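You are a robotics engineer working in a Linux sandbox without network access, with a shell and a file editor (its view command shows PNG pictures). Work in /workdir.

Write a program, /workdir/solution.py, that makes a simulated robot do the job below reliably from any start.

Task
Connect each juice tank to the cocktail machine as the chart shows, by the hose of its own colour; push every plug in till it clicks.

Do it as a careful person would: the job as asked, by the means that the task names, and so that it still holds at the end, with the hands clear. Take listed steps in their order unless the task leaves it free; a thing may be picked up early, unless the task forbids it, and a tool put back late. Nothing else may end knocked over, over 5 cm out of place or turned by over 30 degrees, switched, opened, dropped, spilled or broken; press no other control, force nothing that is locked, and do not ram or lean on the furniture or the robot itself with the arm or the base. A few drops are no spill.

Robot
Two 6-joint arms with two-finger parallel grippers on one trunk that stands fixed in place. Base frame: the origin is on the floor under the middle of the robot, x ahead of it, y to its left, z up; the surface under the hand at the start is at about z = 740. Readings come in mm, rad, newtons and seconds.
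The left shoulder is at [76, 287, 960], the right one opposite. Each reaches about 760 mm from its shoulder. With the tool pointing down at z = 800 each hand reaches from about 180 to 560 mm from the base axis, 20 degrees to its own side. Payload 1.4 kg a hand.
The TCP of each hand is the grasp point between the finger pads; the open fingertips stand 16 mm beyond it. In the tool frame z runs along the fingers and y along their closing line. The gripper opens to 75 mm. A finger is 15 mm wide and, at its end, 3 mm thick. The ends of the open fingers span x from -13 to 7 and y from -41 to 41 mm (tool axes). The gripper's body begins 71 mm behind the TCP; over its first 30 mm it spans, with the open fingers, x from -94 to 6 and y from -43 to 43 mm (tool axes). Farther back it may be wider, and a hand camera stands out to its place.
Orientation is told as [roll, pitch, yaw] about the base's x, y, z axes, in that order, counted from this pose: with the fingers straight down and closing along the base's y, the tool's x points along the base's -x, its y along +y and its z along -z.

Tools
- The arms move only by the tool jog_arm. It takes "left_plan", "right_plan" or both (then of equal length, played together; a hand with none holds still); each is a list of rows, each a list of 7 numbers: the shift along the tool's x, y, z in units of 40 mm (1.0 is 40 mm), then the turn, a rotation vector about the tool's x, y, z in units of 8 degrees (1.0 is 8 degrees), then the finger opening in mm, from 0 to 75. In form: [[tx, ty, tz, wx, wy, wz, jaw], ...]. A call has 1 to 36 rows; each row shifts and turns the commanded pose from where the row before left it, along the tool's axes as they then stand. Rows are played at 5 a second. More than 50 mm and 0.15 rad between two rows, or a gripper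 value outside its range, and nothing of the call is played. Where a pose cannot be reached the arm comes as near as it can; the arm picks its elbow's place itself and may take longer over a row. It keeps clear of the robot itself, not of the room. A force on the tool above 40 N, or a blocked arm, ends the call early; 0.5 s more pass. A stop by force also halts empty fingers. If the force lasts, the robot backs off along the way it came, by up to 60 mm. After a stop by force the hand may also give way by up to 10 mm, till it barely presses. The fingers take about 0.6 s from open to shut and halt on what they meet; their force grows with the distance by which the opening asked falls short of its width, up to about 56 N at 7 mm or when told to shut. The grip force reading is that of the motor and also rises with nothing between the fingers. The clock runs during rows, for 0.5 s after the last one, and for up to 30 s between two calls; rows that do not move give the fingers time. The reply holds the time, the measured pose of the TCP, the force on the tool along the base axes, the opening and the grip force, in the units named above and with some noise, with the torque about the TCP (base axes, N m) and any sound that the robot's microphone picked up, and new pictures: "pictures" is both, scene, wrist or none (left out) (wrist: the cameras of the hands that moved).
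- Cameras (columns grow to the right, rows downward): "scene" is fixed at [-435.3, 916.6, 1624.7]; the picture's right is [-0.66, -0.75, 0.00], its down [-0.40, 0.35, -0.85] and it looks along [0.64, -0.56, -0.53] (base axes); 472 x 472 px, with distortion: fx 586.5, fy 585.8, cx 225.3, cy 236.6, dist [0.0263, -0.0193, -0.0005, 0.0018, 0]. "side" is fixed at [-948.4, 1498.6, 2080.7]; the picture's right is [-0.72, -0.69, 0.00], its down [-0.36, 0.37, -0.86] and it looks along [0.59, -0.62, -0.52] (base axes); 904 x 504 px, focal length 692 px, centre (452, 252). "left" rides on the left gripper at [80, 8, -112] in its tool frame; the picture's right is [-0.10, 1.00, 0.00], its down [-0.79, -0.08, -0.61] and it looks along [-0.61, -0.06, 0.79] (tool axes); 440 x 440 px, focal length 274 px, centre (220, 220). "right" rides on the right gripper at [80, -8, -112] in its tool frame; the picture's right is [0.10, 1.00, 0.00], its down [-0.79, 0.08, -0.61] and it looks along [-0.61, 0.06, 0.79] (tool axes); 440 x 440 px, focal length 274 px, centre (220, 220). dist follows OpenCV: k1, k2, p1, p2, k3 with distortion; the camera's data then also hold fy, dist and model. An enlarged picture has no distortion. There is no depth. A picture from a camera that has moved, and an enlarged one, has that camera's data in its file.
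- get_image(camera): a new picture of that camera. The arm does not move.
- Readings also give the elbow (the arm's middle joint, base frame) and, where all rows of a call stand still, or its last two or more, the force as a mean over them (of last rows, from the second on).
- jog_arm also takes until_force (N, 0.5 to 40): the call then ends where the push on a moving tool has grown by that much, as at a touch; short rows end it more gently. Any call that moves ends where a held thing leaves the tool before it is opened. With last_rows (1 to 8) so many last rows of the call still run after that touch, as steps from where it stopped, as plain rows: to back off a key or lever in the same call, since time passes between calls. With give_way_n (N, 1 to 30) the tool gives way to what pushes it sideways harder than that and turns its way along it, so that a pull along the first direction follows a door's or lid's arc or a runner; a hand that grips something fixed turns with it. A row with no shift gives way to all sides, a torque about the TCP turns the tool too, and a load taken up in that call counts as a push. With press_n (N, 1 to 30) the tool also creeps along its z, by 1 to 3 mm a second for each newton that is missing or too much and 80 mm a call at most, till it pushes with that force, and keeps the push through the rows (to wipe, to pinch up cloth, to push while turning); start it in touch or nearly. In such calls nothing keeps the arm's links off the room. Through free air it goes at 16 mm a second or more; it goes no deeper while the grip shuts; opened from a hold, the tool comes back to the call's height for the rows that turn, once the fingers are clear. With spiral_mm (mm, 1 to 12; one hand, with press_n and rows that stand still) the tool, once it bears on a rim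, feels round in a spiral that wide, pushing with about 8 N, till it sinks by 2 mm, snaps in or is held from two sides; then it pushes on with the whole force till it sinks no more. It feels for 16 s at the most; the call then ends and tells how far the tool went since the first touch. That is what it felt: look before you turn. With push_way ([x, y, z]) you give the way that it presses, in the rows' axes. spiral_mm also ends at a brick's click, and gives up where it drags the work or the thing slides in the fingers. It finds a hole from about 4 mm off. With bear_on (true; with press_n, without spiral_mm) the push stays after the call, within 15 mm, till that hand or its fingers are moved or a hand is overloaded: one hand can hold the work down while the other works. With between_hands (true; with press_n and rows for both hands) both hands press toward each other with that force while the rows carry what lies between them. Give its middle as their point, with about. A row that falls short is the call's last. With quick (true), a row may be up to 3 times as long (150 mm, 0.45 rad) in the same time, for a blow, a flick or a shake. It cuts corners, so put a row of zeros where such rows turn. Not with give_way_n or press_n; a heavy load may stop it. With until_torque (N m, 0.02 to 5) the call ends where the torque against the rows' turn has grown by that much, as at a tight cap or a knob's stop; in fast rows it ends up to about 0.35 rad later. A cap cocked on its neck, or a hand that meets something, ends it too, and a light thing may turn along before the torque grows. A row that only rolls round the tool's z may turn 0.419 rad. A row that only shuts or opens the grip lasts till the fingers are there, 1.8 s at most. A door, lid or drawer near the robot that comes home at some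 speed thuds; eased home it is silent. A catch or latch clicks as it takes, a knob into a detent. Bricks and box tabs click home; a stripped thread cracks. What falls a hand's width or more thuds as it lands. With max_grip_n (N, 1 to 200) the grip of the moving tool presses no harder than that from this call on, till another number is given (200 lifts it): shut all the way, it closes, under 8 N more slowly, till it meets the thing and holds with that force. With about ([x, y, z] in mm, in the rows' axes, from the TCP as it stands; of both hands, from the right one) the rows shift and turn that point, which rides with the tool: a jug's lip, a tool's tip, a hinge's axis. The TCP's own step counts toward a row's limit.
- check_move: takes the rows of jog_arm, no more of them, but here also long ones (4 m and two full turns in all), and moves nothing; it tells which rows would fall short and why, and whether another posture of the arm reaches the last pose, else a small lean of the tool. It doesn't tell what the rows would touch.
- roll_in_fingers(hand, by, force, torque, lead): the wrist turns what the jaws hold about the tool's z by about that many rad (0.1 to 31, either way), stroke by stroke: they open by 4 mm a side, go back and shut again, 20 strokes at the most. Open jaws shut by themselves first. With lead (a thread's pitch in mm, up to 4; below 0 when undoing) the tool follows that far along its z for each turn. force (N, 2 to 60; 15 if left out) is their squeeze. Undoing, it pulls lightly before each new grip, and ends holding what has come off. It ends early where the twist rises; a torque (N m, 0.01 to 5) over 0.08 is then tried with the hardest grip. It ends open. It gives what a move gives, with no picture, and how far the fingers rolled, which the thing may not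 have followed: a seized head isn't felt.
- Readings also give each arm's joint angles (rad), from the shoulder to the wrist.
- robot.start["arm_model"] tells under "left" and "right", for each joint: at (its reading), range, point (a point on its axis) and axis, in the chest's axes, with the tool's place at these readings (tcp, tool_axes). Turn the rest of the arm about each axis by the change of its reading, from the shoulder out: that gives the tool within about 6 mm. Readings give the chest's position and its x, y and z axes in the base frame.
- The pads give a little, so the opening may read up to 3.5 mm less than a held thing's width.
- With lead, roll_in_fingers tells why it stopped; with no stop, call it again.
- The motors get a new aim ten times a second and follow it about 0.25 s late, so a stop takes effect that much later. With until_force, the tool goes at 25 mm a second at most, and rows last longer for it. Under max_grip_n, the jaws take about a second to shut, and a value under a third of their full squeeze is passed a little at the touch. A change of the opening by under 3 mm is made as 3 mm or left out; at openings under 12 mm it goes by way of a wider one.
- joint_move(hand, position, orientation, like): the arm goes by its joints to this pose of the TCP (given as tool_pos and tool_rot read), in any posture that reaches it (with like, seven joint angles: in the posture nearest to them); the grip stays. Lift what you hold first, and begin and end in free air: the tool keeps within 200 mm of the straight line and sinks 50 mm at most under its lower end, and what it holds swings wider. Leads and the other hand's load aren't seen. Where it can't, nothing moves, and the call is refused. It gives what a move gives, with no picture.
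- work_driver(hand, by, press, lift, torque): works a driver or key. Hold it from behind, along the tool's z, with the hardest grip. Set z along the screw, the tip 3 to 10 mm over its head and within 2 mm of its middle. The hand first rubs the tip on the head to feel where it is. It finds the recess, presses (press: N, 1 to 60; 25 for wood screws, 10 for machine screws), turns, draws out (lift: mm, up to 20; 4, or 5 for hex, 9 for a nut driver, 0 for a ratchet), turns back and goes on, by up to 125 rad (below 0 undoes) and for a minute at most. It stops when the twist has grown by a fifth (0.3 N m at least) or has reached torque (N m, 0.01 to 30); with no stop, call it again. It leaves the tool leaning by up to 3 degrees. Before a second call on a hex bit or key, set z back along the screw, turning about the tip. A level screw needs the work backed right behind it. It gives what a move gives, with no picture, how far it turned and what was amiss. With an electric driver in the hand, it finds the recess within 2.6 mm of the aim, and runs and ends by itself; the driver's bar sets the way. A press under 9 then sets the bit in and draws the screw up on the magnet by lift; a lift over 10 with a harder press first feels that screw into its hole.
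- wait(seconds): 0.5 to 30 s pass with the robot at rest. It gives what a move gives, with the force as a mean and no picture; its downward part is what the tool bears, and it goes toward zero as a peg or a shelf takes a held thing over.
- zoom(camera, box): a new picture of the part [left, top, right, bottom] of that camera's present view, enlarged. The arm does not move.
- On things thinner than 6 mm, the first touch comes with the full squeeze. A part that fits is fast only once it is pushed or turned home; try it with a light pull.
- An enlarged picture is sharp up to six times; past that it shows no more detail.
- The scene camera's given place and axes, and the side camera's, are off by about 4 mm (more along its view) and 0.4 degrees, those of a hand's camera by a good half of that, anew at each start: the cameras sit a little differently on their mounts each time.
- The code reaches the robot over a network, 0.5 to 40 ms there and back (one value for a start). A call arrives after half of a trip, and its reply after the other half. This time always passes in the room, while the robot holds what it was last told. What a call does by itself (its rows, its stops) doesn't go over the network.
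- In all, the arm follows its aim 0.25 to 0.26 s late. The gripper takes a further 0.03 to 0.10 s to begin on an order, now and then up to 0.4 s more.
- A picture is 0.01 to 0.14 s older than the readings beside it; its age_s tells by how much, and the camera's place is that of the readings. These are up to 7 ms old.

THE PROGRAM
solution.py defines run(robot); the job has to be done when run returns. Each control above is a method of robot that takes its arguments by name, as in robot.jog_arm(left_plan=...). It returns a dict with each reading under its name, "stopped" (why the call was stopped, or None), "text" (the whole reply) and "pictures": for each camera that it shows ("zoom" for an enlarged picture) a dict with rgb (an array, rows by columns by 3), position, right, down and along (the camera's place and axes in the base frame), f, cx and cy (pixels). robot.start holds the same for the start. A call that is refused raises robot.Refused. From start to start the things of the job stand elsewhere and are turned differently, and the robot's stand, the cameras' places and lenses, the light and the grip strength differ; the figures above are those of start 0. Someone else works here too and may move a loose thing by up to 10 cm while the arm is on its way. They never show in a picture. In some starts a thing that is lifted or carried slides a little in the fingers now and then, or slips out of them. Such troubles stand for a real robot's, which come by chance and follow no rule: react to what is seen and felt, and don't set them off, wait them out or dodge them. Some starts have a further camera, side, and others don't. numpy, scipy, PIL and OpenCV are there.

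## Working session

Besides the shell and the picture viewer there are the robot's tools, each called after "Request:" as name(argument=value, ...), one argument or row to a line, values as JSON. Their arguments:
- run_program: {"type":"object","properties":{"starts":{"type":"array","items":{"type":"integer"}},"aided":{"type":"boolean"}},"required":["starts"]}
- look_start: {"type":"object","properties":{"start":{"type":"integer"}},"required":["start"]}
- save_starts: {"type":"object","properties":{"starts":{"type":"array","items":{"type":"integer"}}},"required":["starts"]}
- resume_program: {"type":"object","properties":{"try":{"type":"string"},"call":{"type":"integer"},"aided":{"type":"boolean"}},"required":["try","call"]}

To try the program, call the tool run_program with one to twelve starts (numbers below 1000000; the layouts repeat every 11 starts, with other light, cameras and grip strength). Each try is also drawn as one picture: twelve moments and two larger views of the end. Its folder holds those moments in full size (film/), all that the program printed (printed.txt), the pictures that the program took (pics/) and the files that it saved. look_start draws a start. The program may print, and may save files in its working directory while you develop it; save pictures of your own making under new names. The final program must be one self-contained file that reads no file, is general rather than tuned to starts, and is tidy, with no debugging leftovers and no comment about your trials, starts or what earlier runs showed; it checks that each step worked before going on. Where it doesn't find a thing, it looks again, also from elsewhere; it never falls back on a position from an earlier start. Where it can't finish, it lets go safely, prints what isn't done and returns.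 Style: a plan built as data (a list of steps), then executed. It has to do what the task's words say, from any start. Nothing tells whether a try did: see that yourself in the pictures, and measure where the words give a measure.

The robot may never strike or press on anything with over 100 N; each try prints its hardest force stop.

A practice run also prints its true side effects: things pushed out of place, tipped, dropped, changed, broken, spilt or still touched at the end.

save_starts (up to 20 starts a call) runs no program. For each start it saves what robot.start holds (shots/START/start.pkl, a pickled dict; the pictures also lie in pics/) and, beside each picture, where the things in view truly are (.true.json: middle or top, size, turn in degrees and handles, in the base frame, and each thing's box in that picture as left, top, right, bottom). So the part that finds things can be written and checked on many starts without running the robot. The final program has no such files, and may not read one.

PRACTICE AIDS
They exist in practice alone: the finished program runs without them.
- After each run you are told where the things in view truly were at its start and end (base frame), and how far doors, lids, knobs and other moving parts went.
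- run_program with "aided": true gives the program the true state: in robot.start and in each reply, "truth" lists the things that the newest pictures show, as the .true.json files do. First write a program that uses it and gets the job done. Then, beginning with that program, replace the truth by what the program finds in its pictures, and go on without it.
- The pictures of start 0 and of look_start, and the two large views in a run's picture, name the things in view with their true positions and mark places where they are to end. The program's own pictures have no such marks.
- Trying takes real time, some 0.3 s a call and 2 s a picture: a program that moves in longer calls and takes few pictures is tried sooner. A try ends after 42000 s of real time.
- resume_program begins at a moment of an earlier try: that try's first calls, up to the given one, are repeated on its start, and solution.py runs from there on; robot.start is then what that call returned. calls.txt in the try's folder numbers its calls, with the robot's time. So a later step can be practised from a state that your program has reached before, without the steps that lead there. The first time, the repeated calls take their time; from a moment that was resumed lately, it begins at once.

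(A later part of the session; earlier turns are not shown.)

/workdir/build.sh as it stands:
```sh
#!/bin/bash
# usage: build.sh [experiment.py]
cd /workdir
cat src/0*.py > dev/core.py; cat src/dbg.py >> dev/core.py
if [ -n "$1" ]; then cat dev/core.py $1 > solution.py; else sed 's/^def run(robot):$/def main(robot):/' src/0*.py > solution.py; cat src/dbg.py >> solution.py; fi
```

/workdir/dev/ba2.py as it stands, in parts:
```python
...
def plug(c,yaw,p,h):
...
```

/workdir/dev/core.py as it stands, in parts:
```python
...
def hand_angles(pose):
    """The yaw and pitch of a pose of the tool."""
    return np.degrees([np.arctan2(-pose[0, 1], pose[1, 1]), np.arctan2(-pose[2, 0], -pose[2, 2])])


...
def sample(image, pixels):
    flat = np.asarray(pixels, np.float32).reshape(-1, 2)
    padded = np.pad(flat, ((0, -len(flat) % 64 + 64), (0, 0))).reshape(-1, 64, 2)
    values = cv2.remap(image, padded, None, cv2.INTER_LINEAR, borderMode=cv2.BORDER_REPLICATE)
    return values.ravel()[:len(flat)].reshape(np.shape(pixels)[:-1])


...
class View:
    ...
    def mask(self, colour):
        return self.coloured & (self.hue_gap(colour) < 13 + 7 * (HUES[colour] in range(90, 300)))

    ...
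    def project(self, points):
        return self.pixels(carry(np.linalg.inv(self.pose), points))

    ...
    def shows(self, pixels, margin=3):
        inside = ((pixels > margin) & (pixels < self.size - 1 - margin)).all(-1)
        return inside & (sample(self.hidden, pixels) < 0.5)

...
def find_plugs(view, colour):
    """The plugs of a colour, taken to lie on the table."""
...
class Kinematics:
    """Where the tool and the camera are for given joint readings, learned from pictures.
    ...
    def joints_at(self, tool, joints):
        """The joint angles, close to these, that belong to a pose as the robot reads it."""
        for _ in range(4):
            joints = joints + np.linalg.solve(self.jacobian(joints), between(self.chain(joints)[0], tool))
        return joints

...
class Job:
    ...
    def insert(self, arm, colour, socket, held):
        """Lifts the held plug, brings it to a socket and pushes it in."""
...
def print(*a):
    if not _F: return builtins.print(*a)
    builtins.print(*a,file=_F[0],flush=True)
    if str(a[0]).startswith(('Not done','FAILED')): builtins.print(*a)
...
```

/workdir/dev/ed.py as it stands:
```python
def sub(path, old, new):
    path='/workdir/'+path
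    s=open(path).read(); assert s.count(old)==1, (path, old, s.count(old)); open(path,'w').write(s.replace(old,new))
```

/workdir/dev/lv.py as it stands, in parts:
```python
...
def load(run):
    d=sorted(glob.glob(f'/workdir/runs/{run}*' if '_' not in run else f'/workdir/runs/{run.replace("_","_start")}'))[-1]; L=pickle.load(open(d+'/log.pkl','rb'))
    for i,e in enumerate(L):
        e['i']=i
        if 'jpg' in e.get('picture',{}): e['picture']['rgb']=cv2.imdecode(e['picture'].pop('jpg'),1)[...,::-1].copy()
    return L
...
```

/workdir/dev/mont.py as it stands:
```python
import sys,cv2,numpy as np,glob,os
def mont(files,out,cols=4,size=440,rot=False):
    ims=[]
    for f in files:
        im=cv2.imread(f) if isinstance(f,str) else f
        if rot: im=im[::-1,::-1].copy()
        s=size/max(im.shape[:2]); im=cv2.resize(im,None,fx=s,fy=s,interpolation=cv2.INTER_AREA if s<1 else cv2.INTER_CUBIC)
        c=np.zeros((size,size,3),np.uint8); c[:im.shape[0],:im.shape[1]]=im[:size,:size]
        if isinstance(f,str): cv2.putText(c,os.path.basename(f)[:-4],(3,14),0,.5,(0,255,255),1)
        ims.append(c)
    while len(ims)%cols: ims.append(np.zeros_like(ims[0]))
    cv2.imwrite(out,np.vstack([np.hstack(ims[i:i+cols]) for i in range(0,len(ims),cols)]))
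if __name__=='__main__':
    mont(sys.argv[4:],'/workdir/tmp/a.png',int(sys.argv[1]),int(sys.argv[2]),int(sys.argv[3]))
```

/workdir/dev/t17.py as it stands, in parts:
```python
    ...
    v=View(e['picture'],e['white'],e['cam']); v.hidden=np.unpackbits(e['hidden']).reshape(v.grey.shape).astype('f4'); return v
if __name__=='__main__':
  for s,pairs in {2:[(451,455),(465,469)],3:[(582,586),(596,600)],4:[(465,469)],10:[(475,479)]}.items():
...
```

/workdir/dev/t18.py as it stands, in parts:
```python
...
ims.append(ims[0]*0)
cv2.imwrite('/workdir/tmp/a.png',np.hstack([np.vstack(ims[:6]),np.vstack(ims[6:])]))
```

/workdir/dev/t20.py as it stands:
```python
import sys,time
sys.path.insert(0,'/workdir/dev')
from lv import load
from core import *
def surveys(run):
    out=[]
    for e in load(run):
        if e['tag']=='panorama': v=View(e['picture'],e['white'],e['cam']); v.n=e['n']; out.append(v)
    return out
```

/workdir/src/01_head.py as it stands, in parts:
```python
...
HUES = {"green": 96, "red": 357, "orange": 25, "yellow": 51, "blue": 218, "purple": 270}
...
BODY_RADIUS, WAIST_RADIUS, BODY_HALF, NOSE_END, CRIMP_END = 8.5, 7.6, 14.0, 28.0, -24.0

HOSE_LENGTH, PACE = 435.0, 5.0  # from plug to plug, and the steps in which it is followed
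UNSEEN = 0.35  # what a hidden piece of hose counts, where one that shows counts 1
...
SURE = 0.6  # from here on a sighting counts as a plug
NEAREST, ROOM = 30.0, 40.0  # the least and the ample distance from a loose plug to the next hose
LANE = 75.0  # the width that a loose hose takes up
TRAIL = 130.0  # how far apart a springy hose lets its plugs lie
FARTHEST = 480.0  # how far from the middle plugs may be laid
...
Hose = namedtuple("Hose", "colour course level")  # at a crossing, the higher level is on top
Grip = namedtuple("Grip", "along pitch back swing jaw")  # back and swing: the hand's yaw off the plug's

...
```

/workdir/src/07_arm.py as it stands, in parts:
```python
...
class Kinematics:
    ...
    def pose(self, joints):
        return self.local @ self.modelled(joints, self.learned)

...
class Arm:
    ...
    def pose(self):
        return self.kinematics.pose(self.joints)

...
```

```bash
cd /workdir && cat > src/05b_hoses.py <<'E'
# ---------------------------------------------------------------- loose hoses
# Places on the table are complex numbers here: x + iy.

def place_of(pose):
    return complex(*pose[:2, 3])


def table_pixels(view, places):
    return view.project(np.stack([places.real, places.imag, np.full(places.shape, 6.0)], -1))


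def trace(plug):
    """The likeliest course of a hose from a plug to its middle, and how well the picture shows it."""
    view, bends = plug.view, np.radians([0, 5, -5, 12, -12, 24, -24])
    own = cv2.GaussianBlur(view.mask(plug.colour).astype(np.float32), (0, 0), 3)
    layer = np.maximum(own, np.float32(UNSEEN) * view.coloured)
    axis = complex(*plug.pose[:2, 0]) * np.arange(0, -CRIMP_END, PACE)
    courses, scores = place_of(plug.pose) + np.array([-axis, axis]), np.zeros(2)
    while courses.shape[1] * PACE < HOSE_LENGTH / 2:
        ways = np.outer(courses[:, -1] - courses[:, -2], np.exp(1j * bends))
        places = courses[:, -1:] + ways
        pixels = table_pixels(view, places)
        gains = np.where(view.shows(pixels), sample(layer, pixels), UNSEEN) - 2 * bends ** 2
        scores, places, ways = (scores[:, None] + gains).ravel(), places.ravel(), ways.ravel()
        order = np.argsort(-scores)
        cells = (places / 2).round() + 1000 * ways.round()
        kept = order[np.sort(np.unique(cells[order], return_index=True)[1])[:600]]
        courses, scores = np.c_[courses[kept // len(bends)], places[kept]], scores[kept]
    return courses[0], scores[0] / courses.shape[1]


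def find_hoses(view, colours):
    """The hoses that can be followed from one plug to the other.

    Where a hose passes under something its colour is interrupted: that gives its level.
    """
    for colour in colours:
        traces = [trace(plug) for plug in sorted(find_plugs(view, colour), key=lambda plug: -plug.sure)[:2]]
        view.scores = getattr(view, "scores", {}) | {colour: [round(float(s), 2) for _, s in traces] + [round(abs(traces[0][0][-1] - traces[-1][0][-1]))] * (len(traces) > 1) if traces else []}  # DBG
        if sum(score for _, score in traces) < 1.2:
            continue
        (first, _), (second, _) = traces
        if abs(first[-1] - second[-1]) < 50:
            course = np.r_[first, second[::-1]]
            pixels = table_pixels(view, np.linspace(course[:-1], course[1:], 9, axis=1))
            strength = sample(view.layer(colour), pixels)
            usual = median_filter(strength.max(1), 9).clip(0.5 * np.median(strength) + 0.01)
            level = minimum_filter(strength.min(1), 3) / usual
            yield Hose(colour, course, np.where(view.shows(pixels).all(1), level, UNSEEN))


def crossings(first, second):
    """For each pair of pieces of two lines: 1 or -1 if the second crosses to the left or right."""
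    def cross(a, b):
        return (np.conj(a) * b).imag

    along, across, gap = np.diff(first)[:, None], np.diff(second), second[:-1] - first[:-1, None]
    area = cross(along, across)
    shares = np.array([cross(gap, across), cross(gap, along)]) * np.sign(area)
    return np.sign(area) * ((shares >= 0) & (shares < np.abs(area) - 1e-6)).all(0)


def twists(first, second):
    """How many half turns two hoses make round each other at least, or one round itself.

    Each hose is thought to go on straight to the machine at both ends.
    """
    signs = crossings(*(np.r_[1j * course[0].imag, course, 1j * course[-1].imag]
                        for course in (first.course, second.course)))
    if first is second:
        signs = np.triu(signs, 2)
    over = np.sign(np.r_[UNSEEN, first.level, UNSEEN][:, None] - np.r_[UNSEEN, second.level, UNSEEN])
    turns = (signs * over)[signs != 0]
    return max(abs(turns.sum()) - (turns == 0).sum(), len(turns) % 2)


def tangle(hose, others):
    """The cost of a hose's twists; they are undone more easily with its ends apart."""
    turns = sum(twists(hose, other) for other in others + [hose])
    return turns and 200 * turns + 0.5 * max(0, 110 - abs((hose.course[0] - hose.course[-1]).imag))


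def trespass(course, sign, inner):
    """The cost of a hose's ends lying nearer to the middle than where its lane begins."""
    ends, flanks = np.sort(sign * course[np.array([[0, -1], [20, -21]])].imag)
    lacks = inner + np.array([0, ROOM]) - np.minimum(ends, flanks + 45)
    return (lacks[0] > 0) * (25 + 0.5 * lacks)[lacks > 0].sum()


def tidying_moves(hose, others, sign, inner):
    """The ways to lift a badly lying hose's last plug over everything to another spot."""
    course, end = hose.course, hose.course[-1]
    if not tangle(hose, others) + trespass(course, sign, inner):
        return
    inner += SPRING_BACK
    burden = sum((crossings(course, other.course) * (hose.level[:, None] < other.level))[-14:].any()
                 for other in others)
    before = tangle(hose, others) + trespass(course, sign, inner)
    lines = [other.course for other in others] + [course[:40]]
    taken = np.concatenate([np.r_[4 * line[0] - 3 * line[1], line, 4 * line[-1] - 3 * line[-2]] for line in lines])
    for x, y in product(range(-50, -131, -20), end.imag + np.arange(-172, 173, 8)):
        spot = complex(x, y)
        led = Hose(hose.colour, np.r_[course, spot], np.r_[hose.level, 2])
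        dragged = course + (spot - end) * np.linspace(-1.5, 1.5, len(course)).clip(0, 1)
        room = np.abs(spot + np.arange(-30, 21, 10)[:, None] - taken).min()
        if room > 17 and abs(y) < FARTHEST:
            gain = before - tangle(led, others) - trespass(dragged, sign, inner)
            effort = 0.06 * abs(spot - end) + 0.1 * abs(x + 65) + max(30 - room, 0) + \
                0.3 * max(abs(spot - course[0]) - TRAIL, 0)
            yield Move((gain - effort) / (1 + 2 * burden), hose.colour, end, spot)


E
python3 - <<'E'
import sys
sys.path.insert(0,'/workdir/dev')
from ed import sub
sub('src/01_head.py','HOSE_LENGTH, PACE = 435.0, 5.0','HOSE_LENGTH, PACE = 420.0, 5.0')
sub('src/01_head.py','NEAREST, ROOM = 30.0, 40.0','NEAREST, ROOM = 30.0, 50.0')
sub('src/01_head.py','''LANE = 75.0  # the width that a loose hose takes up
''','''LANE = 100.0  # the width that a loose hose takes up
SPRING_BACK = 15.0  # how much farther than needed a plug is laid
''')
sub('src/01_head.py','''Grip = namedtuple''','''Move = namedtuple("Move", "gain colour end spot")
Grip = namedtuple''')
E
./build.sh; cat > dev/t21.py <<'E'
import sys,time
sys.path.insert(0,'/workdir/dev')
from t20 import *
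from itertools import combinations_with_replacement as cwr
LANES=dict(green=(1,237),red=(1,137),orange=(1,-22),yellow=(-1,52),blue=(-1,220),purple=(-1,320))
def paint(v,H,M=()):
    im=v.raw[...,::-1].copy()
    for h in H:
        px=table_pixels(v,h.course).round().astype(int)
        for a,b,l in zip(px,px[1:],h.level): cv2.line(im,tuple(a.tolist()),tuple(b.tolist()),(255,255,255) if l>.7 else (0,0,0),1)
    for k,m in enumerate(M):
        a,b=table_pixels(v,np.array([m.end,m.spot])).round().astype(int).tolist(); cv2.arrowedLine(im,a,b,(255,255,0) if k==0 else (255,0,255),3-min(k,1))
    return im[::-1,::-1]
def describe(H):
    out=[]
    for a,b in cwr(H,2):
        S=crossings(a.course,b.course); S=np.triu(S,2) if a is b else S
        if twists(a,b): out.append(f"{a.colour[0]}{b.colour[0]}={twists(a,b):.0f}"+''.join(f"({a.level[i]:.2f},{b.level[j]:.2f})" for i,j in np.argwhere(S)[:4]).replace('0.','.'))
    return ' '.join(out)
def best(H):
    return max((m for h in H for w in (1,-1) for m in tidying_moves(Hose(h.colour,h.course[::w],h.level[::w]),[o for o in H if o is not h],*LANES[h.colour])),key=lambda m:m.gain,default=None)
if __name__=='__main__':
  rows=[]
  for s in (2,5,7,9,10):
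    row=[]
    for i,v in enumerate(surveys(f'023_{s}')):
        t=time.time(); H0=H=list(find_hoses(v,HUES)); M=[]
        for k in range(4):
            m=best(H)
            if not m or m.gain<=0: break
            M.append(m); H=[h if h.colour!=m.colour else (lambda w:Hose(h.colour,np.r_[h.course[::w],[m.spot]*22],np.r_[h.level[::w],[2+k]*22]))(1 if h.course[-1]==m.end else -1) for h in H]
        row.append(cv2.resize(paint(v,H0,M),None,fx=.65,fy=.65,interpolation=cv2.INTER_AREA))
        print(s,i,''.join(h.colour[0] for h in H0),describe(H0),[(c[0],x) for c,x in v.scores.items() if x and c not in [h.colour for h in H0]],[(m.colour[0],round(m.gain)) for m in M],round(time.time()-t))
    rows.append(np.hstack(row))
  cv2.imwrite('/workdir/tmp/a.png',np.vstack(rows))
E
python3 dev/t21.py | cut -c1-200 | head -20
```

```text
2 0 gro gg=2(.87,.88)(.95,.98)(.94,.94)(.92,.92) [('y', [0.64])] [('g', 228), ('g', 185), ('g', 36), ('g', 783)] 1
2 1 oyb  [('r', [0.4, 0.73, 27]), ('p', [0.31])] [('y', 70), ('b', 36), ('b', 40)] 1
2 2 ybp  [('o', [0.43, 0.31, 157])] [('b', 76), ('y', 69)] 1
5 0 groy ro=2(.00,.90)(.92,.00) [] [('r', 164), ('o', 75), ('y', 54), ('y', 59)] 2
5 1 oybp  [('r', [0.68])] [('p', 60), ('y', 50), ('y', 58), ('b', 43)] 2
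5 2 bp  [('y', [0.67, 0.41, 96])] [('p', 61), ('b', 43), ('b', 56)] 1
7 0 gro  [('y', [0.31])] [] 0
7 1 oyb  [('r', [0.66, 0.39, 32]), ('p', [0.73])] [('b', 82)] 1
7 2 ybp bp=2(.99,.00)(.00,.85) [] [('b', 238), ('p', 143), ('p', 280), ('b', 45)] 1
9 0 gro  [] [] 0
9 1 oyb  [('r', [0.6, 0.38, 22]), ('p', [0.47])] [('b', 53), ('b', 58)] 1
9 2 ybp  [] [('b', 53), ('b', 58)] 1
10 0 gro oo=1(.96,.83) [('y', [0.31])] [('o', 226)] 1
10 1 royb oo=1(.75,.95) [('p', [0.66])] [('o', 227), ('b', 70)] 1
10 2 yb  [('o', [0.31]), ('p', [0.6, 0.64, 75])] [('b', 66)] 0
```

View /workdir/tmp/a.png

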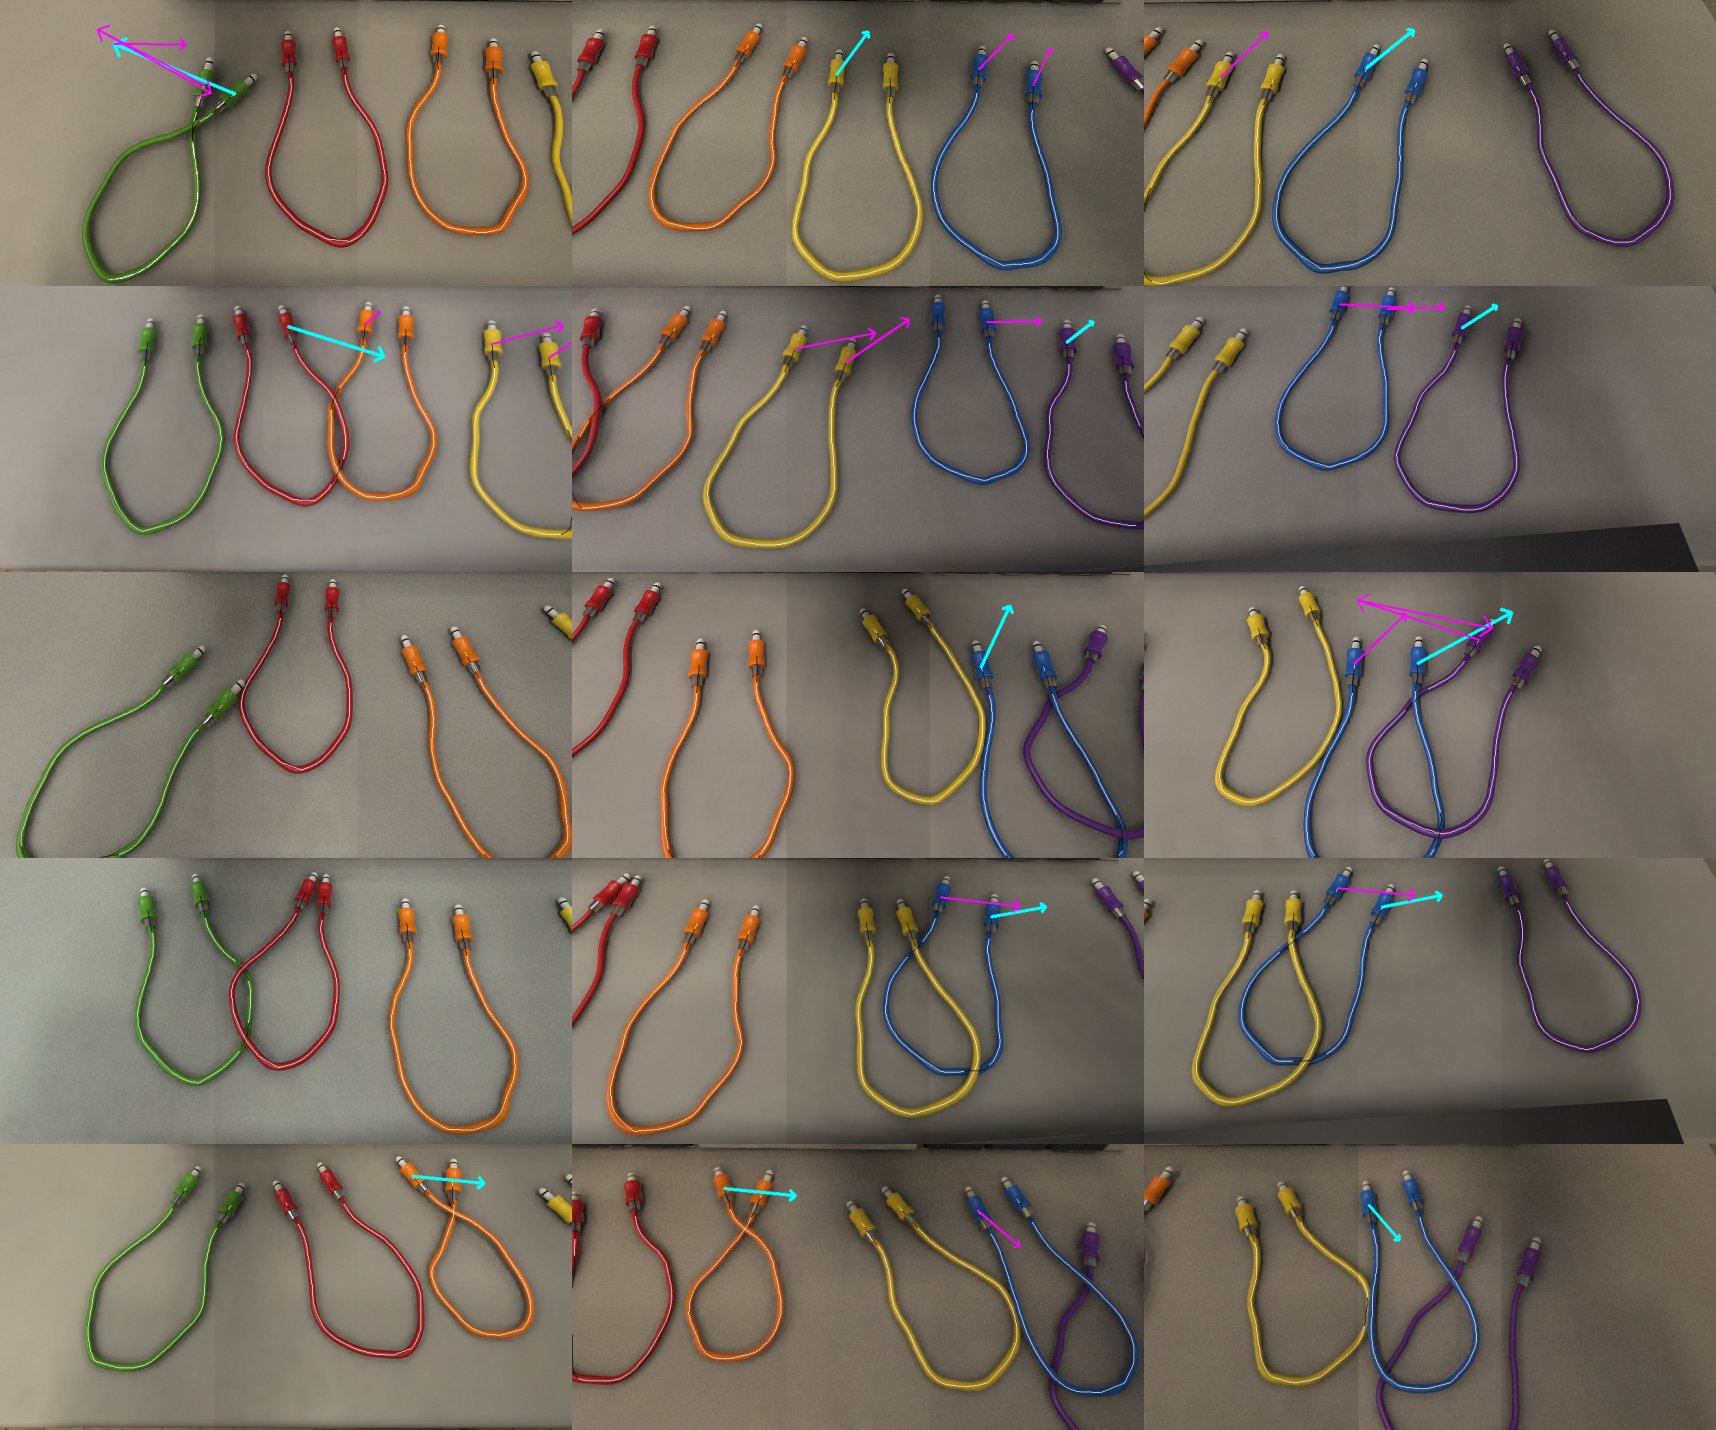

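```bash
cd /workdir && python3 - <<'E'
import re
for s in range(11):
    t=open(f'runs/018_start{s}/dbg.txt').read()
    out=[]
    for blk in t.split('STEP ')[1:]:
        m=re.match(r"clear \['(\w+)', (\d+), (\d+)\]",blk) or re.match(r"connect \['(red|orange|blue)', (1|2|10)\]()",blk)
        if not m: continue
        c=m[1][0]; seq=[]
        for l in blk.split('\n'):
            if l.startswith('  scan'):
                f=[x for x in re.findall(r"\('%s', (-?\d+), (-?\d+), (-?\d+), ([\d.]+)\)"%c,l)]
                if f and (m[3] or not seq): seq.append(','.join(f[0][:3]))
        if seq: out.append(f"{c.upper() if not m[3] else c+m[2]+'-'+m[3][:2]}:"+' > '.join(seq[:5]))
    print(s,' | '.join(out))
E
```

```text
0 o52-99:-29,88,9 | r142-99:-123,182,58 | o52-82:-22,-60,-45 > -21,-60,-46 > -22,-60,-46 > -22,-60,-47 > -22,-60,-46 | R:-123,181,56 | O:-44,-57,-62 | b142-99:-77,-200,-36 | B:-77,-200,-36 | O:-100,172,-167
1 o52-99:-64,105,31 | r142-99:-82,156,38 | o52-82:-64,105,31 > -53,75,21 | R:-81,155,40 | O:-53,75,22 | b142-99:-110,-277,-64 | B:-27,-184,-24
2 o52-99:-55,82,23 | r142-99:-76,154,37 | o52-82:-55,82,23
3 o52-99:-56,82,24 | r142-99:-74,153,36 | o52-82:-56,82,24 | R:-74,153,35 | O:-56,82,25 | b142-99:-57,-247,-37 | B:-25,-73,-155
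4 o52-99:-63,95,29 | r142-99:-71,151,34 | o52-82:-63,95,29 > -55,76,22 | R:-70,150,34 | O:-55,76,22 | b142-99:-67,-274,-48 | B:-23,-73,-158
5 o52-99:-33,157,32 | r142-99:-66,153,33 | o52-82:-47,101,29 > -43,74,20 | R:-66,153,35 | O:-28,81,19 | b142-99:-70,-196,-34 | B:-69,-196,-34
6 o52-99:-58,92,26 | r142-99:-75,159,38 | o52-82:-58,91,26 > -47,76,19 | R:-74,159,38 | O:-47,75,20
7 o52-99:-91,121,44 | r142-99:-70,154,34 | o52-82:-91,120,44 > -83,88,39 > -74,85,32 > -63,79,26 | R:-67,153,35 | O:-63,79,27 | b142-99:-84,-271,-50 | B:-28,-73,-152
8 o52-99:-55,94,26 | r142-99:-76,153,38 | o52-82:-55,94,26 > -43,75,20 | R:-76,153,39
9 o52-99:-77,112,38 | r142-99:-70,156,35 | o52-82:-77,112,37 > -65,77,25 | R:-70,155,37 | O:-64,79,27 | b142-99:-75,-196,-35 | B:-75,-196,-36
10 o52-99:-57,91,29 | r142-99:-78,151,37 | o52-82:-57,91,29 > -42,73,20 | R:-78,150,37 | O:-42,72,20 | b142-99:-87,-211,-45 | B:-82,-208,-44
```

```bash
cd /workdir && for s in 1 3 4 6 7 8 9; do awk '/STEP connect \[.red., 1\]/{f=1} f&&/hover|down|lower|shut|held/{print; n++} n>=5&&/held/{exit} /held/&&f{exit}' runs/018_start$s/dbg.txt | sed "s/[(),']//g; s/  */ /g; s/\[ /[/g; s/ \]/]/g" | cut -c1-110; echo; done; cat runs/018_start*/dbg.txt | grep "^  down" | sed 's/.*F \[//; s/\].* \([-0-9.e]*\)$/ \1/' | awk '{h=int($4+10.5)-10; c[h]++; f[h]+=$3} END{for(k in c) print k,c[k],f[k]/c[k]}' | sort -n | tr '\n' ';'; echo; cat runs/018_start*/dbg.txt | grep "^  held" | sed 's/.*\[//; s/\]//' | awk '{a[int($2+10.5)-10]++; p[int($3/2)*2]++} END{for(k in a) printf "above %d:%d ",k,a[k]; print ""; for(k in p) printf "p%d:%d ",k,p[k]}'
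```

```text
 hover [-80.76 155.3 8.69] 41 1 0.55 True -2.0 46.0 0.0 -0.0 27.0
 down n270 [-84.5 145.5 22.5] p47 F [-2. 3. 4.] o 27.2 [-5.7 -4.9 -2.8] 6.1
 lower n271 [-83.7 145.5 20.7] p47 F [-2. 3. 4.] o 27.2 [-4.8 -5.4 -1.2] 4.3
 shut n272 [-82.2 145. 20.7] p47 F [-2. 3. 5.] o 15.2
 held [-1.1 0.01 0.27 -3.35 -0.89] 0.94 True [1.44 3.28 42.91]

 hover [-73.91 152.68 8.45] 36 2 0.58 True -2.0 46.0 0.0 -0.0 27.0
 down n259 [-77.8 143.5 23.9] p47 F [-2. 2. 4.] o 27.0 [-7.2 -5.1 -3.4] 7.5
 lower n260 [-76.5 143.3 21.4] p47 F [-4. 2. 6.] o 27.0 [-6. -6. -1.] 5.0
 shut n261 [-75.1 142.7 21.7] p48 F [-2. 0. 5.] o 15.5
 held [-1.17 0.18 0.21 -1.67 1.71] 0.81 True [2.59 4.36 43.42]

 hover [-69.82 150.53 8.68] 35 1 0.61 True -2.0 46.0 0.0 -0.0 27.0
 down n263 [-73.2 141.5 23.9] p47 F [-3. 2. 6.] o 26.9 [-7.6 -5.4 -2.9] 7.5
 shut n264 [-71.7 140.3 24.] p48 F [-2. 2. 5.] o 15.4
 held [-0.29 -0.07 -0.19 -2.79 -1.68] 0.82 True [1.54 7.11 44.05]

 hover [-73.97 159.6 8.74] 39 1 0.7 True -2.0 46.0 0.0 -0.0 27.0
 down n304 [-78.6 150.1 20.7] p47 F [-1. 2. 2.] o 26.8 [-4.2 -4.5 -1.9] 4.3
 lower n305 [-77.4 149.8 18.1] p47 F [-2. 2. 4.] o 26.8 [-2.8 -5.4 0.5] 1.6
 shut n306 [-75.9 149.1 18.2] p47 F [-1. 2. 4.] o 15.6
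 held [-0.32 0.01 0.04 -0.7 0.41] 0.73 True [0.29 0.99 45.4]

 hover [-66.63 154.17 8.54] 36 1 0.67 True -2.0 46.0 0.0 -0.0 27.0
 down n293 [-70.8 146.7 21.9] p47 F [-2. 2. 4.] o 27.2 [-6.3 -3.6 -1.4] 5.5
 lower n294 [-70.2 146.3 20.1] p48 F [-2. 2. 6.] o 27.0 [-5.2 -4.3 0.] 3.7
 shut n295 [-68.7 145.3 20.4] p48 F [-3. 2. 5.] o 15.1
 held [-0.96 -0.01 -0.75 -1.23 0.3] 0.87 True [2.45 4.1 45.23]

 hover [-76.23 152.83 8.48] 39 1 0.58 True -2.0 46.0 0.0 -0.0 27.0
 down n288 [-79.7 142.6 23.9] p47 F [-2. 2. 4.] o 26.7 [-6.8 -5.8 -3.8] 7.5
 lower n289 [-78.7 142.5 21.6] p47 F [-3. 2. 5.] o 26.7 [-5.6 -6.5 -1.7] 5.2
 shut n290 [-77.1 141.6 21.9] p48 F [-2. 1. 5.] o 15.1
 held [-2.03 0.43 2.98 -12.56 0.85] 0.81 True [2.88 1.19 33.46]

 hover [-69.11 155.93 8.81] 37 1 0.67 True -2.0 46.0 0.0 -0.0 27.0
 down n278 [-74.9 147.5 22.9] p47 F [-2. 2. 4.] o 26.9 [-5.6 -3.4 -3.4] 6.4
 lower n279 [-73.9 146.9 20.2] p47 F [-3. 2. 4.] o 26.9 [-4.1 -4.4 -1.2] 3.8
 shut n280 [-71.9 145.3 20.7] p47 F [-2. 1. 4.] o 15.2
 held [-1.01 -0.42 -0.38 -0.43 1.16] 0.87 True [0.66 3.5 45.82]

-1 24 5.25;0 53 4.03774;1 19 2.21053;2 21 1.90476;3 24 2;4 9 2.33333;5 4 3.25;6 5 3.8;8 4 4.75;9 3 9.33333;12 2 10.5;13 1 13;17 1 15;
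above 0:30 above 7:1 above 4:3 above -1:51 above 3:2 above -3:1 above -2:24 above 2:1 above 1:5 
p24:1 p32:2 p34:1 p40:1 p42:16 p44:93 p46:2 p48:1 p50:1 
```

```bash
cd /workdir && cat > dev/t22.py <<'E'
import sys
sys.path.insert(0,'/workdir/dev')
from lv import load
from core import *
for run,n in [('018_3',259),('018_8',288),('018_6',304)]:
    L=load(run); K={s:Kinematics(L[0]['start'],s) for s in ('left','right')}; prev=None
    for e in L:
        if e['tag']=='jog' and n-3<=e['n']<=n+3:
            k=K[e['side']]; q=e['joints']; c=k.joints_at(e['aim'],q)
            print(e['n'],e['side'][0],e['pose'][:3,3].round(1),'dq',((q-prev)*1000).round().astype(int) if prev is not None else q,'cmd-q',((c-q)*1000).round().astype(int),np.round(hand_angles(e['pose'])),e['reply'][e['side']+'_contact_force']); prev=q
    print()
E
python3 dev/t22.py | cut -c1-200
```

```text
257 l [-81. 143.  40.] dq [0.62 0.5  2.21 0.17 2.33 1.13] cmd-q [  8  15 -10 -24  19   2] [37. 46.] [-1.1, 2.1, 1.4]
258 l [-83.1 145.1  39.5] dq [ 0 -4 13 -8  3 -3] cmd-q [  5  16  -9 -29  15   1] [37. 46.] [-1.5, 2.6, 1.0]
259 l [-77.8 143.5  23.9] dq [  1  65  -4 -74  15   3] cmd-q [  4  26   3 -38   1  -2] [37. 47.] [-1.8, 1.8, 4.2]
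260 l [-76.5 143.3  21.4] dq [  1  12   0 -17   7   1] cmd-q [  2  28   4 -36  -7  -3] [37. 47.] [-4.1, 1.8, 6.1]
261 l [-75.1 142.7  21.7] dq [  0   1   2 -12   3  -1] cmd-q [  2  27   2 -24 -10  -1] [37. 48.] [-2.6, 0.2, 4.2]
262 l [-79.1 145.9  82.6] dq [  -1 -189  -58  284   -1    1] cmd-q [  2 -30 -10  -8   1   2] [37. 47.] [0.5, 1.5, -2.8]

285 l [-83.8 142.2  40.1] dq [0.74 0.53 2.11 0.39 2.4  1.38] cmd-q [  6  17 -16 -14  17  11] [39. 46.] [-1.8, 3.0, 1.7]
286 l [-84.5 144.   38.8] dq [ -1   0   9 -10   3  -2] cmd-q [  2  13 -10 -19  14   7] [39. 46.] [-1.6, 1.3, 0.5]
287 l [-84.3 144.9  38.9] dq [ -2  -3   7 -10   1  -4] cmd-q [  3  15 -13 -13  12   9] [39. 46.] [-2.4, 1.2, 1.5]
288 l [-79.7 142.6  23.9] dq [  2  55   2 -73  16   1] cmd-q [  1  28  -5 -17  -3   9] [39. 47.] [-1.7, 1.8, 4.4]
289 l [-78.7 142.5  21.6] dq [-1 10 -2 -8  3  3] cmd-q [  1  31  -2 -23  -6   6] [39. 47.] [-2.8, 1.5, 4.7]
290 l [-77.1 141.6  21.9] dq [ 0  1 -1 -8  3  0] cmd-q [  1  30  -1 -15  -9   6] [39. 48.] [-1.9, 0.6, 5.2]
291 l [-80.5 146.6  82.6] dq [  -4 -174  -52  254    0   -7] cmd-q [  1 -28 -19   5   0   3] [39. 47.] [-0.3, 1.5, -3.1]

302 l [-82.6 150.8  41.2] dq [0.67 0.5  2.17 0.24 2.39 1.28] cmd-q [  6  22 -18 -23  14   7] [39. 46.] [-1.4, 2.7, 1.5]
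303 l [-80.8 151.5  38.9] dq [ -4   8   3 -19   0  -6] cmd-q [  7  18 -15 -17  13   9] [39. 46.] [-1.5, 2.5, 0.9]
304 l [-78.6 150.1  20.7] dq [  4  66  -1 -66   9   6] cmd-q [  4  24  -5 -30   3   4] [39. 47.] [-1.2, 2.2, 2.5]
305 l [-77.4 149.8  18.1] dq [ -2   9   1 -18   0  -4] cmd-q [  5  28  -6 -26   4   8] [39. 47.] [-2.0, 2.3, 4.2]
306 l [-75.9 149.1  18.2] dq [ 1  2  0 -8  5  3] cmd-q [  4  26  -6 -18  -2   5] [39. 47.] [-1.5, 2.0, 4.3]
307 l [-79.6 152.9  79. ] dq [  -4 -185  -47  258   -2   -6] cmd-q [  0 -26 -18   5   0  -1] [39. 47.] [0.9, 1.1, -3.1]
```

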